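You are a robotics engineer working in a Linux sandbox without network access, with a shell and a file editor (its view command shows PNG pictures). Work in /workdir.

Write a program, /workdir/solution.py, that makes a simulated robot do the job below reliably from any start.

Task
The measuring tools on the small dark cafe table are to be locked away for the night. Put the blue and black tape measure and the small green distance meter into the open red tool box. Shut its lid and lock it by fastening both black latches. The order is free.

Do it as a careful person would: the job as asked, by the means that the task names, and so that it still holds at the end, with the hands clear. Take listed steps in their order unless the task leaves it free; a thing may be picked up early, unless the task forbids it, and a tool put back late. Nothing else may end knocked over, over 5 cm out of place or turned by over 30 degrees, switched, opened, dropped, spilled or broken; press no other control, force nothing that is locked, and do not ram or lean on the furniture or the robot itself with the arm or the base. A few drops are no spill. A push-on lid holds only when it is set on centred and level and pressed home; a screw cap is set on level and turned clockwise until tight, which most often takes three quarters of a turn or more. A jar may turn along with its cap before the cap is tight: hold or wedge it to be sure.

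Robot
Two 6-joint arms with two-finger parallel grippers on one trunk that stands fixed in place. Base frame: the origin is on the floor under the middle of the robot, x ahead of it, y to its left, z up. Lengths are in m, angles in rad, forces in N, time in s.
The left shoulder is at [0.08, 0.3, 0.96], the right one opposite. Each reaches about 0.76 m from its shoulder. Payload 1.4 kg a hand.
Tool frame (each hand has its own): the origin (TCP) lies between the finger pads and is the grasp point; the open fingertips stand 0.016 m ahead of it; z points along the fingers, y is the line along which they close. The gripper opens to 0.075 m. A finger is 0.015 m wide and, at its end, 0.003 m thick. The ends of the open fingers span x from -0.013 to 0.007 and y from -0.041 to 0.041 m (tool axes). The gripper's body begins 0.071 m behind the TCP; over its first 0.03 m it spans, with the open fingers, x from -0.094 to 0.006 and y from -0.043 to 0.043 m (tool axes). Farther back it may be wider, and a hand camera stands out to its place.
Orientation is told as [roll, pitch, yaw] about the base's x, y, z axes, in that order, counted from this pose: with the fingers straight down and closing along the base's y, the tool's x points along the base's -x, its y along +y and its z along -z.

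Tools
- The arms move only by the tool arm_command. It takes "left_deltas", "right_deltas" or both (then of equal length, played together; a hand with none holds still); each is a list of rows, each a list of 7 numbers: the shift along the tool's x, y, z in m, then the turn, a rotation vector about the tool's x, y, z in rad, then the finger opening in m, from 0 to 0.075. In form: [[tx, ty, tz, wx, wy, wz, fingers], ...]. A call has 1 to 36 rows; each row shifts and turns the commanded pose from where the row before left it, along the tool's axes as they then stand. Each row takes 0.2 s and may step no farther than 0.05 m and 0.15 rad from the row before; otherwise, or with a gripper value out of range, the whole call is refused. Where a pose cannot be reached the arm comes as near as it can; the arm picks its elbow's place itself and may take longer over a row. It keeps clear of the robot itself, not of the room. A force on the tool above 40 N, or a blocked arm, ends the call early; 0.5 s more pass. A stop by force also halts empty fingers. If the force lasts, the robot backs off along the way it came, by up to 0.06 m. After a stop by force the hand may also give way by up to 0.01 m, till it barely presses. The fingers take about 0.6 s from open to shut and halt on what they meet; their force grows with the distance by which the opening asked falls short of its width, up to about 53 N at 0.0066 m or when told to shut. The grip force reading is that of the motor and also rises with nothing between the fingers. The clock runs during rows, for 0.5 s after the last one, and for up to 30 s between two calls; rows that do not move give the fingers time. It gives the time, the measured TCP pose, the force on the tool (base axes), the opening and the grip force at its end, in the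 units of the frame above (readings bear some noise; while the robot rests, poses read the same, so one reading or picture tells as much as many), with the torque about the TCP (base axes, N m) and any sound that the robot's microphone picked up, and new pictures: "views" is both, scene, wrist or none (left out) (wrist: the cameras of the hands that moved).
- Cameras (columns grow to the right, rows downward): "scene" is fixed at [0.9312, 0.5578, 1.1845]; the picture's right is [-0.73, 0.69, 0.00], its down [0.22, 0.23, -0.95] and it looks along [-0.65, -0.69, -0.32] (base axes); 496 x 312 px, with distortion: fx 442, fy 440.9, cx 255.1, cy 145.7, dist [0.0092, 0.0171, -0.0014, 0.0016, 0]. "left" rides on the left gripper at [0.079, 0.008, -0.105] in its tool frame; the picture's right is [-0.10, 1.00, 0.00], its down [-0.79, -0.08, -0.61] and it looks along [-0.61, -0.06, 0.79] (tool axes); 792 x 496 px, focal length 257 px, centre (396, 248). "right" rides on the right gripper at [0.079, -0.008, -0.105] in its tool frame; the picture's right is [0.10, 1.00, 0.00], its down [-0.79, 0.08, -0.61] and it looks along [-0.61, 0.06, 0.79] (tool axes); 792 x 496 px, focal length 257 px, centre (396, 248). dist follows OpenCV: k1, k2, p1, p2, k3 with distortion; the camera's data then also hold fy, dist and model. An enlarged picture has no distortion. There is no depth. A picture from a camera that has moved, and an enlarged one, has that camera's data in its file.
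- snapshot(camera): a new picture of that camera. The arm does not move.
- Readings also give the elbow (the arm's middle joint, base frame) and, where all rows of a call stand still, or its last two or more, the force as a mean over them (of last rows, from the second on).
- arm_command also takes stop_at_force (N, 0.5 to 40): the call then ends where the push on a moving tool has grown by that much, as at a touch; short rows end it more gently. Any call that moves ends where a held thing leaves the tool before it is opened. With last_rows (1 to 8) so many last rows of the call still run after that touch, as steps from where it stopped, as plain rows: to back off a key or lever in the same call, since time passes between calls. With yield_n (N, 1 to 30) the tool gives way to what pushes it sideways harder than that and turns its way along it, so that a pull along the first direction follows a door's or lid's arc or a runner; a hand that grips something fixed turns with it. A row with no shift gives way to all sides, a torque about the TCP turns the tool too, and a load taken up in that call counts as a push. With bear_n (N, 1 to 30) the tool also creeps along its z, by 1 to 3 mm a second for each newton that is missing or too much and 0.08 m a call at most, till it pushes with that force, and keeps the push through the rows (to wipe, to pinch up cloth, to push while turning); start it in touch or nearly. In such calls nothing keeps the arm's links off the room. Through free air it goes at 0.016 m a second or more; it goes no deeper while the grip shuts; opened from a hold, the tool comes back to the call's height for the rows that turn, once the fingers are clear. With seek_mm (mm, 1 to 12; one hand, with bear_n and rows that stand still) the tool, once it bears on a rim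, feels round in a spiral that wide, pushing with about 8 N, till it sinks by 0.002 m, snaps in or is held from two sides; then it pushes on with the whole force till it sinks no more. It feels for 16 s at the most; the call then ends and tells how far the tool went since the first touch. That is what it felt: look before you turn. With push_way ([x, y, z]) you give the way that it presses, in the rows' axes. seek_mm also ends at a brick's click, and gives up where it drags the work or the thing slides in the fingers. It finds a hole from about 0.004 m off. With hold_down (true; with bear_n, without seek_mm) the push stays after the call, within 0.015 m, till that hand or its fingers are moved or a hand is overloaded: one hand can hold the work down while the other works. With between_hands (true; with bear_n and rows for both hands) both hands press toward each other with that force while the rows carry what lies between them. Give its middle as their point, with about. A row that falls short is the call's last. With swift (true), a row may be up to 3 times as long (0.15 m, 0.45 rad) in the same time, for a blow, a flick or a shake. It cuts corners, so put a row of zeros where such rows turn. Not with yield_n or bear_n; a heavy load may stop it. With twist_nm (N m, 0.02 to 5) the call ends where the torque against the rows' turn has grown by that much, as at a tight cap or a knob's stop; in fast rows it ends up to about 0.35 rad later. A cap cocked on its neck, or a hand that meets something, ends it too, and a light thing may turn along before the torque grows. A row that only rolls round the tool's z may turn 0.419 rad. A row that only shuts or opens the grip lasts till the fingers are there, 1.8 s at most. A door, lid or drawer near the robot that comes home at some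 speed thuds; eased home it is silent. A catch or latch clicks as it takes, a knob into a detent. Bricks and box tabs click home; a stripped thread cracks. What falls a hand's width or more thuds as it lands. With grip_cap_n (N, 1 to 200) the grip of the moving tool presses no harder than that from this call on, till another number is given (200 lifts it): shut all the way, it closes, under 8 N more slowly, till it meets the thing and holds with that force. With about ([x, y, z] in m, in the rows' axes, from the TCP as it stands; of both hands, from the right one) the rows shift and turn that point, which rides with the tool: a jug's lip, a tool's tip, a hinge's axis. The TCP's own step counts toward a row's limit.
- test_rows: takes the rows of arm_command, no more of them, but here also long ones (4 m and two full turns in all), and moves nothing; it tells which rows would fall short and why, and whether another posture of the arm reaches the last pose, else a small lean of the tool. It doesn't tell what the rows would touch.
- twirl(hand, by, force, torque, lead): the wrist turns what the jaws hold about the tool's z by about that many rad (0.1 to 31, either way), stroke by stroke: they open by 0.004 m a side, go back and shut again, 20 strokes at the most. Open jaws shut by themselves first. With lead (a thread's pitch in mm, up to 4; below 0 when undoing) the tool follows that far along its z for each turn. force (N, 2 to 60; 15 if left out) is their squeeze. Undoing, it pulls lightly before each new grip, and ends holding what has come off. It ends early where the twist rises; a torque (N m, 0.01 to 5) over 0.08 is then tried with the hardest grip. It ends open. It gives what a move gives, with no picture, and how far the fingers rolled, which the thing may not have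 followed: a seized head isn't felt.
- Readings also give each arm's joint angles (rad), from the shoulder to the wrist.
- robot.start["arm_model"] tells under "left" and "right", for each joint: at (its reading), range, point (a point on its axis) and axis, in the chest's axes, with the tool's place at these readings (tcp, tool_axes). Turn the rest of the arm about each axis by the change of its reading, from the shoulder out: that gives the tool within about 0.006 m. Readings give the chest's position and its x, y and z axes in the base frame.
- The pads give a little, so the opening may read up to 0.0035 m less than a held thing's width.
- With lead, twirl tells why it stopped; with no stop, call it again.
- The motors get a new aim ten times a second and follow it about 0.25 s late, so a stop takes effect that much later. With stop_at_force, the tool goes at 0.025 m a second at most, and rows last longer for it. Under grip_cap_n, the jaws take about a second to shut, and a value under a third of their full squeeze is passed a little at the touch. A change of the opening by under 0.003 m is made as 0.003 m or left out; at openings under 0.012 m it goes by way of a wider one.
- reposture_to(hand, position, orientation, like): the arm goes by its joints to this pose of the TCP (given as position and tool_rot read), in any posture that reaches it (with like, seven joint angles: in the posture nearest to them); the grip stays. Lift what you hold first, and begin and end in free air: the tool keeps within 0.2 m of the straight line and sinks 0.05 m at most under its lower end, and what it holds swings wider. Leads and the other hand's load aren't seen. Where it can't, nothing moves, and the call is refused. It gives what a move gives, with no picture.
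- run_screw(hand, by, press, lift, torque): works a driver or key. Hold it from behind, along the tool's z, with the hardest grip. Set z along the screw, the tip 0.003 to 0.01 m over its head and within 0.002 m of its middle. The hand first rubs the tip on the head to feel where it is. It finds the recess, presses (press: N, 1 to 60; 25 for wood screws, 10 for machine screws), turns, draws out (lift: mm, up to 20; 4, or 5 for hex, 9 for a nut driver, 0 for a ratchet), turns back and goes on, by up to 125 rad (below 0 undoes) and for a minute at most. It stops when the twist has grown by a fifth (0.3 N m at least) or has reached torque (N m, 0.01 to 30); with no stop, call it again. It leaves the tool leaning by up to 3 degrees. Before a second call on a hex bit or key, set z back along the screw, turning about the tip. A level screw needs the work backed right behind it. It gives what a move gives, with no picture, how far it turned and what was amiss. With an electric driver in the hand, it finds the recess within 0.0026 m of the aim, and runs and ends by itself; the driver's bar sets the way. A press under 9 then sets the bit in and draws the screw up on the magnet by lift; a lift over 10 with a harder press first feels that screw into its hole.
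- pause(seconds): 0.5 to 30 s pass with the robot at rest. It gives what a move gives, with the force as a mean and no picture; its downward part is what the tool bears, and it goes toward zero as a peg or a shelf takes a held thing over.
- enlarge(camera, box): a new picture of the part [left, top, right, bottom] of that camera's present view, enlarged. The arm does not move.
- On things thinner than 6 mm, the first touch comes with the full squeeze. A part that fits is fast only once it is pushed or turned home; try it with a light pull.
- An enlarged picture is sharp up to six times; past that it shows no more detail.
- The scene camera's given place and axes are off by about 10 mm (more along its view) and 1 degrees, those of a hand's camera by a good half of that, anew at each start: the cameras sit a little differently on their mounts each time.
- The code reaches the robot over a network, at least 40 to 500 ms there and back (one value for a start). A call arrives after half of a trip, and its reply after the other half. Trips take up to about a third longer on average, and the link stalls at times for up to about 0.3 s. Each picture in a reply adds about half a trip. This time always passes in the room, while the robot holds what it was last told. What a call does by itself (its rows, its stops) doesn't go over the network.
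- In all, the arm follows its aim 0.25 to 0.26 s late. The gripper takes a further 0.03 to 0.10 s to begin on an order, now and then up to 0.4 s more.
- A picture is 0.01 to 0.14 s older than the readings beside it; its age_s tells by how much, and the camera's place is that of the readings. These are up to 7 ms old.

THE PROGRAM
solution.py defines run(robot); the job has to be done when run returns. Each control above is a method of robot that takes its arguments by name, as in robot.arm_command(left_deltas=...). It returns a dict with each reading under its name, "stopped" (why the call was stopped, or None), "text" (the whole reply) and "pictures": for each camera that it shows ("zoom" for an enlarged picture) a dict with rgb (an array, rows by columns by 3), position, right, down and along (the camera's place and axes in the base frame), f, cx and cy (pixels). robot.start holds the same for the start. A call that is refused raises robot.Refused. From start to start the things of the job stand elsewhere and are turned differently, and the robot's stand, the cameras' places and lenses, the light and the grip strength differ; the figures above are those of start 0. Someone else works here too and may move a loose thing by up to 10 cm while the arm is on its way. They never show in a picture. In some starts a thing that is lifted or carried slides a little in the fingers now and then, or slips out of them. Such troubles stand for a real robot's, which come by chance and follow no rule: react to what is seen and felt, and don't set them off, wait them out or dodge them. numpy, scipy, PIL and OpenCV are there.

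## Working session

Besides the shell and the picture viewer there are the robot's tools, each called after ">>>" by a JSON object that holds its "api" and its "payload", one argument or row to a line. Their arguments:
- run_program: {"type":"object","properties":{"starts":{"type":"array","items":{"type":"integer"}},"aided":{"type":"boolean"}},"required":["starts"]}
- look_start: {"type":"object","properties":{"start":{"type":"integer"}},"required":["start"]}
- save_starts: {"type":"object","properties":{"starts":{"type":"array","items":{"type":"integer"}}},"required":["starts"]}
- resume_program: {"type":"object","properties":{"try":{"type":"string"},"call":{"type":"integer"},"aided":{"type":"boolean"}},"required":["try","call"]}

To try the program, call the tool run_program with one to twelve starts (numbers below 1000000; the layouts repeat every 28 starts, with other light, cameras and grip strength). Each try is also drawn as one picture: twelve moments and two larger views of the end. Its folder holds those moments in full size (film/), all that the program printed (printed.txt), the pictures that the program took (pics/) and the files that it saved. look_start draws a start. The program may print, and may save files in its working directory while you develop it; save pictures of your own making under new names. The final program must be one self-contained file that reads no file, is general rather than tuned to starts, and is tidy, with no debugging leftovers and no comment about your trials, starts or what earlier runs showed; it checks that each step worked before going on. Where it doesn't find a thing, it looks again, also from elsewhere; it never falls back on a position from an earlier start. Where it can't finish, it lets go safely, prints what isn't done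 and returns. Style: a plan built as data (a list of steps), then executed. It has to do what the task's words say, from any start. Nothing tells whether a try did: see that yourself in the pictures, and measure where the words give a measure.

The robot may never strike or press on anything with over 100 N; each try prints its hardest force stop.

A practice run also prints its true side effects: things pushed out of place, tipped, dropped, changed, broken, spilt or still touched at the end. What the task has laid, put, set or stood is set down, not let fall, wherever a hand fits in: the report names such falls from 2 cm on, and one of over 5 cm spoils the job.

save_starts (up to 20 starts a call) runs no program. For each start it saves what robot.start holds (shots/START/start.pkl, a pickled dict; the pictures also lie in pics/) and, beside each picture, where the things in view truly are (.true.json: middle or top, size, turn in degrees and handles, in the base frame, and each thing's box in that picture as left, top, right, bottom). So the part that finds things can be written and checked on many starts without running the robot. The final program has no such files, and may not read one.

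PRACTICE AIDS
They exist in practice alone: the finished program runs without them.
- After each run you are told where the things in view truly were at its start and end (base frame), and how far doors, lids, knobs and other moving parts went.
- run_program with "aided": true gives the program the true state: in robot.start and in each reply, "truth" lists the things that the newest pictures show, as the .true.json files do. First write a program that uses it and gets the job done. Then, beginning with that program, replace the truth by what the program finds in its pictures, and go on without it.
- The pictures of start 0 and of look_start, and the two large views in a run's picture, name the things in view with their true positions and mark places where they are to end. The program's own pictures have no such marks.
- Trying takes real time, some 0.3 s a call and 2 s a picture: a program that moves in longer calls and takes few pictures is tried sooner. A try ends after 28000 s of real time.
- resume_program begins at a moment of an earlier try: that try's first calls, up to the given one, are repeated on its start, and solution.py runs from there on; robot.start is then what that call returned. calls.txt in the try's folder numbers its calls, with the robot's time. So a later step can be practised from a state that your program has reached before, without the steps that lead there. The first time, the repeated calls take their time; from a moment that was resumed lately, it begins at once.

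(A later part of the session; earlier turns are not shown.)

View /workdir/dev/m.png

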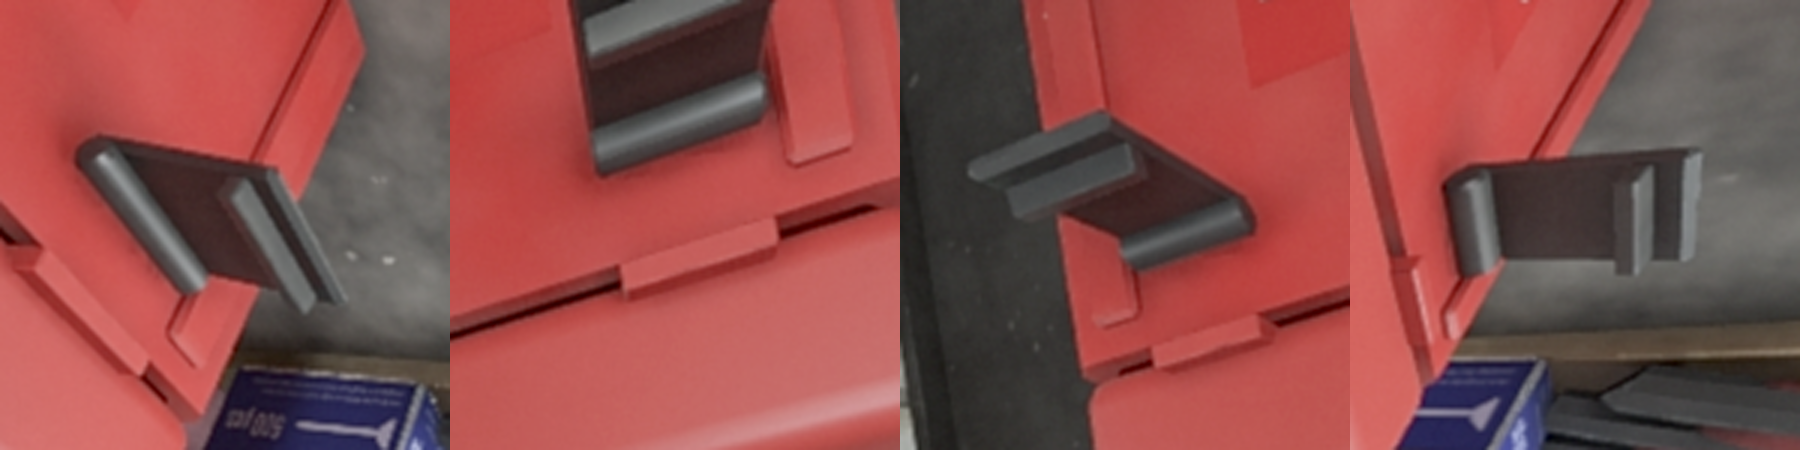

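```bash
cd /workdir && ls -la . src dev runs && wc -l src/*.py && cat src/a_geom.py
```

```text
.:
total 40
drwxr-xr-x  8 agent agent 4096 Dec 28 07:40 .
drwxr-xr-x 22 root  root  4096 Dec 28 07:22 ..
drwxr-xr-x  3 agent agent 4096 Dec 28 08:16 dev
drwxr-xr-x  2 agent agent 4096 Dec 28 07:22 pics
drwxr-xr-x  9 agent agent 4096 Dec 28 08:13 runs
drwxr-xr-x 30 agent agent 4096 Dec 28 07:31 shots
-rw-r--r--  1 agent agent  201 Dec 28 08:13 solution.py
drwxr-xr-x  3 agent agent 4096 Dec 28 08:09 src
drwxr-xr-x  3 agent agent 4096 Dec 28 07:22 start0

dev:
total 11560
drwxr-xr-x 3 agent agent    4096 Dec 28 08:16 .
drwxr-xr-x 8 agent agent    4096 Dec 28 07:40 ..
drwxr-xr-x 2 agent agent    4096 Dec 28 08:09 __pycache__
-rw-r--r-- 1 agent agent    4270 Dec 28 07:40 collect.py
-rw-r--r-- 1 agent agent    2172 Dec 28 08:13 e1.py
-rw-r--r-- 1 agent agent     417 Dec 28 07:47 finger.pkl
-rw-r--r-- 1 agent agent    5910 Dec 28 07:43 fit0.py
-rw-r--r-- 1 agent agent    2958 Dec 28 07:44 fit1.py
-rw-r--r-- 1 agent agent    2684 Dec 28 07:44 fit2.py
-rw-r--r-- 1 agent agent    2396 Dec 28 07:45 fit3.py
-rw-r--r-- 1 agent agent    2327 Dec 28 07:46 fit4.py
-rw-r--r-- 1 agent agent    1570 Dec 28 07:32 kin.py
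-rw-r--r-- 1 agent agent    1589 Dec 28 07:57 lib.py
-rw-r--r-- 1 agent agent  729738 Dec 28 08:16 m.png
-rw-r--r-- 1 agent agent 3018384 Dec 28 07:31 m0.png
-rw-r--r-- 1 agent agent 4057920 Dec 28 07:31 m1.png
-rw-r--r-- 1 agent agent  884532 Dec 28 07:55 mm.png
-rw-r--r-- 1 agent agent     390 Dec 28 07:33 mm.py
-rw-r--r-- 1 agent agent     676 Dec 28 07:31 mont.py
-rw-r--r-- 1 agent agent  798253 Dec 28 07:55 mt.png
-rw-r--r-- 1 agent agent     807 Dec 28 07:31 summ.py
-rw-r--r-- 1 agent agent     546 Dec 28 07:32 t1.py
-rw-r--r-- 1 agent agent    3696 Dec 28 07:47 t10.py
-rw-r--r-- 1 agent agent    1487 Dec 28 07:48 t11.py
-rw-r--r-- 1 agent agent     950 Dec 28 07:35 t2.py
-rw-r--r-- 1 agent agent    1115 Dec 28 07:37 t3.py
-rw-r--r-- 1 agent agent    2461 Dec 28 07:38 t4.py
-rw-r--r-- 1 agent agent    1395 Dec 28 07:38 t5.py
-rw-r--r-- 1 agent agent    1619 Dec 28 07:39 t6.py
-rw-r--r-- 1 agent agent    3296 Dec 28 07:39 t7.py
-rw-r--r-- 1 agent agent    1040 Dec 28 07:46 t8.py
-rw-r--r-- 1 agent agent    1165 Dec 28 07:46 t9.py
-rw-r--r-- 1 agent agent     617 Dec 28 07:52 u1.py
-rw-r--r-- 1 agent agent     239 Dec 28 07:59 u2.py
-rw-r--r-- 1 agent agent    1125 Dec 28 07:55 u3.py
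-rw-r--r-- 1 agent agent    1911 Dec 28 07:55 u4.py
-rw-r--r-- 1 agent agent    1045 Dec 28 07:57 u5.py
-rw-r--r-- 1 agent agent    1397 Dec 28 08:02 u6.py
-rw-r--r-- 1 agent agent     742 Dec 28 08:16 u7.py
-rw-r--r-- 1 agent agent  748388 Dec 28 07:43 views.pkl
-rw-r--r-- 1 agent agent  709000 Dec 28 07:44 views2.pkl
-rw-r--r-- 1 agent agent  724311 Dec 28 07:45 views3.pkl
-rw-r--r-- 1 agent agent    3707 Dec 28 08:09 wrap.py
-rw-r--r-- 1 agent agent    2228 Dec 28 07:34 xl.py

runs:
total 36
drwxr-xr-x 9 agent agent 4096 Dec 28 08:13 .
drwxr-xr-x 8 agent agent 4096 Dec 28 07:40 ..
drwxr-xr-x 4 agent agent 4096 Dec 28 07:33 003_start0
drwxr-xr-x 4 agent agent 4096 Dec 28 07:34 004_start0
drwxr-xr-x 4 agent agent 4096 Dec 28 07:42 005_start0
drwxr-xr-x 4 agent agent 4096 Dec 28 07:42 005_start2
drwxr-xr-x 4 agent agent 4096 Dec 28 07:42 005_start7
drwxr-xr-x 5 agent agent 4096 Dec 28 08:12 006_start4
drwxr-xr-x 5 agent agent 4096 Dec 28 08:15 007_start4

src:
total 96
drwxr-xr-x 3 agent agent  4096 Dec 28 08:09 .
drwxr-xr-x 8 agent agent  4096 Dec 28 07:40 ..
drwxr-xr-x 2 agent agent  4096 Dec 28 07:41 __pycache__
-rw-r--r-- 1 agent agent 13596 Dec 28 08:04 a_geom.py
-rw-r--r-- 1 agent agent  6971 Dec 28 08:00 b_solid.py
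-rw-r--r-- 1 agent agent 26118 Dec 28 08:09 c_sight.py
-rw-r--r-- 1 agent agent 15644 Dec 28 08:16 d_plan.py
-rw-r--r-- 1 agent agent  4932 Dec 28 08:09 e_arms.py
-rw-r--r-- 1 agent agent  8181 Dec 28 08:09 f_job.py
  314 src/a_geom.py
  139 src/b_solid.py
  487 src/c_sight.py
  332 src/d_plan.py
  107 src/e_arms.py
  186 src/f_job.py
 1565 total
"""Lock the tape measure and the distance meter into the red tool box."""
import math
from collections import namedtuple
from contextlib import contextmanager

import cv2
import numpy as np
from scipy import ndimage
from scipy.optimize import least_squares
from scipy.spatial import ConvexHull
from scipy.spatial.transform import Rotation

# ---------------------------------------------------------------- geometry

X, Y, Z = np.eye(3)
FINGERS_DOWN = np.diag([-1.0, 1.0, -1.0])
DICE = np.random.default_rng(0)


def turn(vector):
    """Rotation matrices of one or many rotation vectors."""
    return Rotation.from_rotvec(vector).as_matrix()


def turn_of(matrix):
    """Rotation vectors of one or many rotation matrices."""
    return Rotation.from_matrix(matrix).as_rotvec()


def about(axis, angle):
    """Rotation matrices about a unit axis by one or many angles."""
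    k = np.array([[0, -axis[2], axis[1]], [axis[2], 0, -axis[0]], [-axis[1], axis[0], 0]])
    angle = np.asarray(angle, float)[..., None, None]
    return np.eye(3) + np.sin(angle) * k + (1 - np.cos(angle)) * (k @ k)


def pose(position=(0, 0, 0), rotation=np.eye(3)):
    """Homogeneous 4 x 4 poses; both arguments may be stacks."""
    position, rotation = np.asarray(position, float), np.asarray(rotation, float)
    out = np.zeros(np.broadcast_shapes(position.shape[:-1], rotation.shape[:-2]) + (4, 4))
    out[..., :3, :3], out[..., :3, 3], out[..., 3, 3] = rotation, position, 1
    return out


def inverse(t):
    back = np.swapaxes(t[..., :3, :3], -1, -2)
    return pose(-(back @ t[..., :3, 3:])[..., 0], back)


def carry(t, points):
    """Points (n x 3) of a frame, seen from outside; t may be a stack."""
    return np.asarray(points, float) @ np.swapaxes(t[..., :3, :3], -1, -2) + t[..., None, :3, 3]


def spot(t, point):
    return t[..., :3, :3] @ np.asarray(point, float) + t[..., :3, 3]


def shifted(t, offset):
    return pose(t[..., :3, 3] + offset, t[..., :3, :3])


def nudge(six):
    """The small pose of a shift (three numbers) and a turn (three more)."""
    return pose(six[..., :3], turn(six[..., 3:6]))


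def six_of(t):
    return np.concatenate([t[..., :3, 3], turn_of(t[..., :3, :3])], -1)


def gap_between(a, b):
    """Distance and angle between two poses."""
    return (np.linalg.norm(b[:3, 3] - a[:3, 3]),
            np.linalg.norm(turn_of(a[:3, :3].T @ b[:3, :3])))


def blend(a, b, shares):
    """Poses on the straight way from a to b."""
    shares = np.asarray(shares, float)[:, None]
    swing = turn_of(a[:3, :3].T @ b[:3, :3])
    return pose(a[:3, 3] + shares * (b[:3, 3] - a[:3, 3]), a[:3, :3] @ turn(shares * swing))


def wrapped(angle):
    return (angle + np.pi) % (2 * np.pi) - np.pi


def unit(vector):
    vector = np.asarray(vector, float)
    return vector / np.linalg.norm(vector, axis=-1, keepdims=True)


def along_lines(corners, spacing, closed=False):
    """Points along a chain of straight lines."""
    corners = np.asarray(corners, float)
    if closed:
        corners = np.vstack([corners, corners[:1]])
    out = [] if closed else [corners[:1]]
    for a, b in zip(corners[:-1], corners[1:]):
        out.append(np.linspace(a, b, int(np.linalg.norm(b - a) / spacing) + 2)[1:])
    return np.vstack(out)


def search(cost, mean, spread, rounds=14, count=60):
    """The least cost, and where it is, by sampling ever closer round the best samples."""
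    mean, spread = np.array(mean, float), np.array(spread, float)
    best = (cost(mean[None])[0], mean)
    for _ in range(rounds):
        samples = mean + spread * DICE.standard_normal((count, len(mean)))
        samples[0] = best[1]
        costs = cost(samples)
        good = np.argsort(costs)[:count // 6]
        best = (costs[good[0]], samples[good[0]])
        mean, spread = samples[good].mean(0), 0.55 * spread + 0.45 * samples[good].std(0)
    return best


def explore(cost, low, high, count=4000):
    """Like search, but between bounds and from the best few of a wide scatter."""
    low, high = np.array(low, float), np.array(high, float)
    samples = DICE.uniform(low, high, (count, len(low)))
    found = sorted(zip(cost(samples), samples), key=lambda f: f[0])
    for keep, share, rounds in ((10, 0.1, 5), (3, 0.05, 10)):
        found = sorted((search(lambda x: cost(x.clip(low, high)), where, (high - low) * share, rounds, 42)
                        for _, where in found[:keep]), key=lambda f: f[0])
    return found[0][0], found[0][1].clip(low, high)


Block = namedtuple('Block', 'back half give')


def block(frame, low, high, give=0.0):
    """An obstacle between two corners in a frame; fingertips and load may come nearer by give."""
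    low, high = np.asarray(low, float), np.asarray(high, float)
    back = inverse(frame @ pose((low + high) / 2))[:3]
    return Block(back.astype(np.float32), (np.abs(high - low) / 2).astype(np.float32)[:, None], give)


def block_points(low, high, spacing):
    """Points along the twelve edges of a block."""
    (x0, y0, z0), (x1, y1, z1) = low, high
    ring = [(x0, y0), (x1, y0), (x1, y1), (x0, y1)]
    rings = [along_lines([(x, y, z) for x, y in ring], spacing, True) for z in (z0, z1)]
    posts = [along_lines([(x, y, z0), (x, y, z1)], spacing)[1:-1] for x, y in ring]
    return np.vstack(rings + posts)


def distance_to(obstacle, points):
    """Signed distances from a block to points, given as four rows x, y, z, 1."""
    over = np.abs(obstacle.back @ points) - obstacle.half
    inside = np.minimum(np.maximum(np.maximum(over[0], over[1]), over[2]), 0)
    np.maximum(over, 0, out=over)
    return np.sqrt(over[0] ** 2 + over[1] ** 2 + over[2] ** 2) + inside


# ---------------------------------------------------------------- the arm and the hand

WIDE = 0.075
FINGERTIP = 0.016


class Chain:
    """Kinematics of one arm, with all joints at zero as the reference posture."""

    def __init__(self, model, chest):
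        self.used = [i for i, axis in enumerate(model['axis']) if np.linalg.norm(axis) > 0.5]
        self.limits = np.array(model['range'])[self.used]
        self.axes = unit(np.array(model['axis'])[self.used])
        self.points = np.array(model['point'])[self.used] + chest
        tool_axes = Rotation.from_matrix(np.array(model['tool_axes']).T).as_matrix()
        self.tool = pose(np.array(model['tcp']) + chest, tool_axes)
        links = self.links(-np.array(model['at'])[self.used])
        self.axes = np.round(np.einsum('kij,kj->ki', links[:, :3, :3], self.axes))
        self.points = np.array([spot(link, p) for link, p in zip(links, self.points)])
        self.tool = links[5] @ self.tool
        self.wrist = self.points[5] + self.axes[5] * ((self.points[4] - self.points[5]) @ self.axes[5])

    def links(self, q):
        """How each link has moved from the reference posture: (..., 6, 4, 4)."""
        out, total = [], np.eye(4)
        for i, (axis, point) in enumerate(zip(self.axes, self.points)):
            rotation = about(axis, q[..., i])
            total = total @ pose(point - rotation @ point, rotation)
            out.append(total)
        return np.stack(out, -3)

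    def forward(self, q):
        return self.links(np.asarray(q, float))[..., 5, :, :] @ self.tool

    def solve(self, t):
        """Elbow-up joint angles for tool poses; the elbow's goes below zero out of reach."""
        moved = t @ inverse(self.tool)
        wrist = spot(moved, self.wrist) - self.points[0]
        heading = np.arctan2(wrist[..., 1], wrist[..., 0])
        rotation = about(Z, -heading) @ moved[..., :3, :3]
        pointing = rotation @ self.tool[:3, 2]
        pitch = np.arctan2(pointing[..., 0], pointing[..., 2]) % (2 * np.pi)
        pitch = np.where(pitch > 1.6 * np.pi, pitch - 2 * np.pi, pitch)
        swing = np.arccos(np.clip(pointing[..., 1] * self.tool[1, 2], -1, 1))
        shoulder = self.points[1] - self.points[0]
        upper, fore = self.points[2] - self.points[1], self.points[3] - self.points[2]
        neck = self.wrist[2] - self.points[3][2]
        out = np.hypot(wrist[..., 0], wrist[..., 1]) - shoulder[0] - neck * np.sin(pitch)
        up = wrist[..., 2] - shoulder[2] - neck * np.cos(pitch)
        a, b = math.hypot(upper[0], upper[2]), math.hypot(fore[0], fore[2])
        cosine = (out ** 2 + up ** 2 - a * a - b * b) / (2 * a * b)
        bend = np.arccos(np.clip(cosine, -1, 1))
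        lean = np.arctan2(out, up) - np.arctan2(b * np.sin(bend), a + b * np.cos(bend))
        elbow = bend - math.atan2(fore[0], fore[2])
        rest = about(self.axes[4], -swing) @ about(Y, -pitch) @ rotation
        roll = np.arctan2((rest @ X) @ np.cross(self.axes[5], X), rest[..., 0, 0])
        return np.stack([heading * self.axes[0][2], lean, np.where(cosine > 1, 1 - cosine, elbow),
                         wrapped(pitch - lean - elbow), swing, roll], -1)

    def room(self):
        """Joint limits, with the elbow kept from straightening."""
        limits = self.limits.copy()
        limits[2, 0] = 0.5
        return limits

    def slack(self, q):
        """How far the tightest joint is from its limit."""
        limits = self.room()
        return np.minimum(q - limits[:, 0], limits[:, 1] - q).min(-1)


class TrueChain:
    """An arm as it really stands: its shoulder is off, and so is each joint's reading."""

    def __init__(self, chain, errors):
        self.chain, self.offsets = chain, errors[..., 6:12]
        self.base = pose(chain.points[0]) @ nudge(errors[..., :6]) @ pose(-chain.points[0])
        self.tool, self.points, self.wrist = chain.tool, chain.points, chain.wrist
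        self.room, self.slack = chain.room, chain.slack

    def links(self, q):
        return self.base @ self.chain.links(q + self.offsets)

    def forward(self, q):
        return self.base @ self.chain.forward(q + self.offsets)

    def solve(self, t):
        return self.chain.solve(inverse(self.base) @ t) - self.offsets


def finger_corners(opening, side):
    """The inner and the outer outline of one finger in the tool frame."""
    outline = np.array([(0.007, 0.016, 0.003), (-0.008, 0.016, 0.003), (-0.05, -0.02, 0.014),
                        (-0.094, -0.042, 0.022), (-0.094, -0.062, 0.023), (0.007, -0.062, 0.024),
                        (0.007, -0.045, 0.024)])
    x, z, thick = outline.T
    return (np.c_[x, np.full(len(x), side * opening / 2), z],
            np.c_[x, side * (opening / 2 + thick), z])


class Body:
    """The hand, the arm and what the hand holds, as small balls that ride on the links."""

    def __init__(self, arm, opening, load=None, upper_arm=False):
        parts = []
        for side in (-1, 1):
            inner, outer = finger_corners(opening, side)
            parts += [(along_lines(inner[:4], 0.012), 0.0), (along_lines(outer, 0.011, True), 0.0),
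                      (along_lines([inner[0], inner[6]], 0.012), 0.0)]
        parts.append((block_points((-0.088, -0.037, -0.078), (0.0, 0.037, -0.068), 0.013), 0.006))
        parts.append((along_lines([(-0.044, 0, -0.1), (-0.044, 0, -0.19)], 0.015), 0.031))
        parts.append((along_lines([(-0.01, 0, -0.107), (0.075, 0, -0.107)], 0.01), 0.008))
        side = np.sign(arm.points[0][1])
        parts.append((np.array([(0.089, side * y, -0.11) for y in (0.0, 0.012)]), 0.019))
        tips = [points[:, 2] > -0.025 for points, _ in parts]
        if load is not None:
            parts.append((load, 0.0))
            tips.append(np.ones(len(load), bool))
        balls = [(5, carry(arm.tool, points), radius) for points, radius in parts]
        motor = arm.wrist - np.outer([0.05, 0.065, 0.078], X)
        balls.append((3, motor, 0.036))
        balls.append((3, along_lines([arm.points[3], motor[0]], 0.025), 0.036))
        balls.append((2, along_lines([arm.points[2], arm.points[3]], 0.025), 0.04))
        if upper_arm:
            balls.append((1, along_lines([arm.points[1], arm.points[2]], 0.03), 0.04))
        self.arm = arm
        self.link = np.concatenate([np.full(len(p), k) for k, p, _ in balls])
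        self.centres = np.vstack([p for _, p, _ in balls])
        self.radii = np.concatenate([np.full(len(p), r, np.float32) for _, p, r in balls])
        self.tips = np.zeros(len(self.link), np.float32)
        self.tips[:sum(map(len, tips))] = np.concatenate(tips)

    def placed(self, q):
        links = self.arm.links(q)
        out = np.empty(links.shape[:-3] + self.centres.shape)
        for k in np.unique(self.link):
            out[..., self.link == k, :] = carry(links[..., k, :, :], self.centres[self.link == k])
        return out

    def gaps(self, q, obstacles):
        """The distance from each obstacle (columns) in each posture (rows)."""
        q = np.atleast_2d(q)
        out = np.empty((len(q), len(obstacles)))
        for i in range(0, len(q), 60):
            points = np.ones((4, len(q[i:i + 60]) * len(self.link)), np.float32)
            points[:3] = self.placed(q[i:i + 60]).reshape(-1, 3).T
            for k, obstacle in enumerate(obstacles):
                distances = distance_to(obstacle, points).reshape(-1, len(self.link))
                out[i:i + 60, k] = (distances + (obstacle.give * self.tips - self.radii)).min(1)
        return out

    def crowding(self, q, obstacles, scale=0.008):
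        """A cost for postures: 1 at a touch or at a joint's limit, and fading with distance."""
        slack = self.arm.slack(q)
        cost = np.where(slack > 0, np.exp(-np.abs(slack) / 0.02), 50 - 50 * slack)
        gaps = self.gaps(q[slack > 0], obstacles) / scale
        cost[slack > 0] += np.where(gaps > 0, np.exp(-np.abs(gaps)), 1 - gaps).sum(1)
        return cost
```

```bash
cd /workdir && cat src/b_solid.py
```

```text
# ---------------------------------------------------------------- shapes of the things

class Solid:
    """A convex body, for drawing its outline and for finding what it hides."""

    def __init__(self, points):
        hull = ConvexHull(points)
        self.corners = hull.points[hull.vertices]
        self.planes = np.unique(hull.equations.round(7), axis=0)
        self.facets = hull.equations
        edges = [(np.delete(corners, k), (f, g)) for f, corners in enumerate(hull.simplices)
                 for k, g in enumerate(hull.neighbors[f]) if f < g]
        self.ends = hull.points[np.array([ends for ends, _ in edges])]
        self.sides = np.array([sides for _, sides in edges])

    def outline(self, eye, spacing):
        """Points on the outline as seen from the eye, with their outward directions."""
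        facing = self.facets[:, :3] @ eye + self.facets[:, 3] > 0
        ends = self.ends[facing[self.sides[:, 0]] != facing[self.sides[:, 1]]]
        if not len(ends):
            return np.zeros((0, 3)), np.zeros((0, 3))
        run = ends[:, 1] - ends[:, 0]
        outward = unit(np.cross(run, ends[:, 0] - eye))
        outward *= np.sign(outward @ (eye - self.corners.mean(0)))[:, None]
        lengths = np.linalg.norm(run, axis=1)
        marks = np.arange(spacing / 2, lengths.sum(), spacing)
        k = np.searchsorted(np.cumsum(lengths), marks)
        share = (np.cumsum(lengths)[k] - marks) / lengths[k]
        return ends[k, 0] + share[:, None] * run[k], outward[k]

    def entry(self, eye, rays):
        """At what multiple of each ray it enters the body; infinite where it misses."""
        speed = rays @ self.planes[:, :3].T
        speed = np.where(np.abs(speed) < 1e-12, 1e-12, speed)
        reach = -(self.planes[:, :3] @ eye + self.planes[:, 3]) / speed
        enters = np.where(speed < 0, reach, -np.inf).max(1)
        leaves = np.where(speed > 0, reach, np.inf).min(1)
        return np.where((leaves > enters) & (leaves > 0), enters, np.inf)


def rounded_block(low, high, radius):
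    low, high = np.asarray(low, float), np.asarray(high, float)
    eighth = unit([(a, b, c) for a in range(4) for b in range(4) for c in range(4) if a + b + c == 3])
    signs = np.array([(a, b, c) for a in (-1, 1) for b in (-1, 1) for c in (-1, 1)])
    points = signs[:, None] * ((high - low) / 2 - radius + radius * eighth)
    return Solid(points.reshape(-1, 3) + (low + high) / 2)


def plain_block(low, high):
    return Solid(block_points(low, high, 1.0))


def wheel(radius, near, far):
    """Points on a cylinder whose axis runs along y."""
    angles = np.linspace(0, 2 * np.pi, 24, endpoint=False)
    return np.array([(radius * np.cos(a), y, radius * np.sin(a)) for a in angles for y in (near, far)])


# The box's frame lies in the middle of its foot; x points out of its front, z up.
BOX_HALF, BOX_HEIGHT, WALL, LID_THICK = 0.12, 0.15, 0.006, 0.049
HINGE = np.array([-BOX_HALF, 0, 0.151])
LATCH_OPEN, LATCH_LENGTH = 1.4, 0.045
BOX_BODY = Solid([(sx * a, sy * b, z) for sx in (-1, 1) for sy in (-1, 1) for z in (0, BOX_HEIGHT)
                  for a, b in ((BOX_HALF, BOX_HALF - 0.005), (BOX_HALF - 0.005, BOX_HALF))])
LID_SPAN = (0, -BOX_HALF, 0.001), (2 * BOX_HALF, BOX_HALF, LID_THICK)
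LID_BODY, LID_BLOCK = rounded_block(*LID_SPAN, 0.008), plain_block(*LID_SPAN)
LATCH_SPAN = (-0.006, -0.017, -0.004), (0.007, 0.017, LATCH_LENGTH)
LATCH_BODY = plain_block(*LATCH_SPAN)


def lid_frame(angle):
    """The lid in the box's frame: x runs from the hinge to its free edge, z out of its top."""
    return pose(HINGE, about(Y, -np.asarray(angle)))


def latch_frame(side, angle):
    """A latch in the box's frame: z runs from its pivot to its tip, x away from the box."""
    return pose((0.125, side * 0.072, 0.128), about(Y, angle))


def wall_spans(thickness):
    inner, outer = BOX_HALF - WALL, BOX_HALF - WALL + thickness
    return ([((s * inner, -outer, 0), (s * outer, outer, BOX_HEIGHT)) for s in (-1, 1)]
            + [((-outer, s * inner, 0), (outer, s * outer, BOX_HEIGHT)) for s in (-1, 1)])


WALL_BODIES = [plain_block(*span) for span in wall_spans(WALL)]


class Thing:
    """A thing to be packed: its shape, where its colour shows, and where it is known to be.

    Its frame lies in its middle, with x along its length and z up as it stands. Each patch is
    (solid, coloured or not, outward direction, distance of its plane from the middle).
    """

    def __init__(self, name, colour, half, knob, body, coloured, patches, rests):
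        self.name, self.colour, self.half, self.knob = name, colour, np.array(half), knob
        self.body, self.coloured, self.patches, self.rests = body, coloured, patches, rests
        self.least_area = 1200 if coloured else 330
        self.hull, self.pose = plain_block(-self.half, self.half), None

    def resting(self, floor, rest, x, y, heading):
        """Its poses when it lies on a level floor on one of its sides."""
        height = floor + np.abs(rest[2]) @ self.half
        return pose(np.stack(np.broadcast_arrays(x, y, height), -1), about(Z, heading) @ rest)

    def layers(self, eye):
        """Its solids from back to front as seen from the eye, and whether each is coloured."""
        behind = [patch[:2] for patch in self.patches if eye @ patch[2] <= patch[3] and patch[1]]
        before = [patch[:2] for patch in self.patches if eye @ patch[2] > patch[3]]
        return behind + [(self.body, self.coloured)] + before


def tape_measure():
    """A dark case that stands on edge, with a labelled blue disc on each side and a blue button."""
    foot = [(x, y, -0.0335) for x in (-0.034, 0.034) for y in (-0.014, 0.014)]
    case = Solid(np.vstack([wheel(0.034, -0.013, 0.013), wheel(0.032, -0.016, 0.016), foot]))
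    patches = []
    for s in (-1, 1):
        patches.append((Solid(wheel(0.0275, s * 0.016, s * 0.0175)), True, s * Y, 0.012))
        label = plain_block((-0.014, s * 0.017, -0.008), (0.014, s * 0.0175, 0.008))
        patches.append((label, False, s * Y, 0.04))
    shoulder = pose((0.022, 0, 0.028), about(Y, 0.45) @ about(X, np.pi / 2))
    patches.append((Solid(carry(shoulder, wheel(0.009, -0.001, 0.001))), True, shoulder[:3, 1], 0.015))
    return Thing('tape measure', 'blue', (0.036, 0.0175, 0.0335), 0.0, case, False, patches,
                 [np.eye(3), about(X, np.pi / 2), about(X, -np.pi / 2)])


def distance_meter():
    """A green block with a display, a label and a key on its top."""
    half = np.array([0.0575, 0.025, 0.014])
    patches = [(plain_block((x0, -width, 0.0139), (x1, width, top)), False, Z, 0.014)
               for x0, x1, width, top in ((-0.0425, -0.018, 0.02, 0.0141), (0.0255, 0.0365, 0.015, 0.0141),
                                          (0.004, 0.025, 0.0095, 0.023))]
    return Thing('distance meter', 'green', half, 0.01, rounded_block(-half, half, 0.008), True, patches,
                 [np.eye(3), about(X, np.pi), about(X, np.pi / 2), about(X, -np.pi / 2)])
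```

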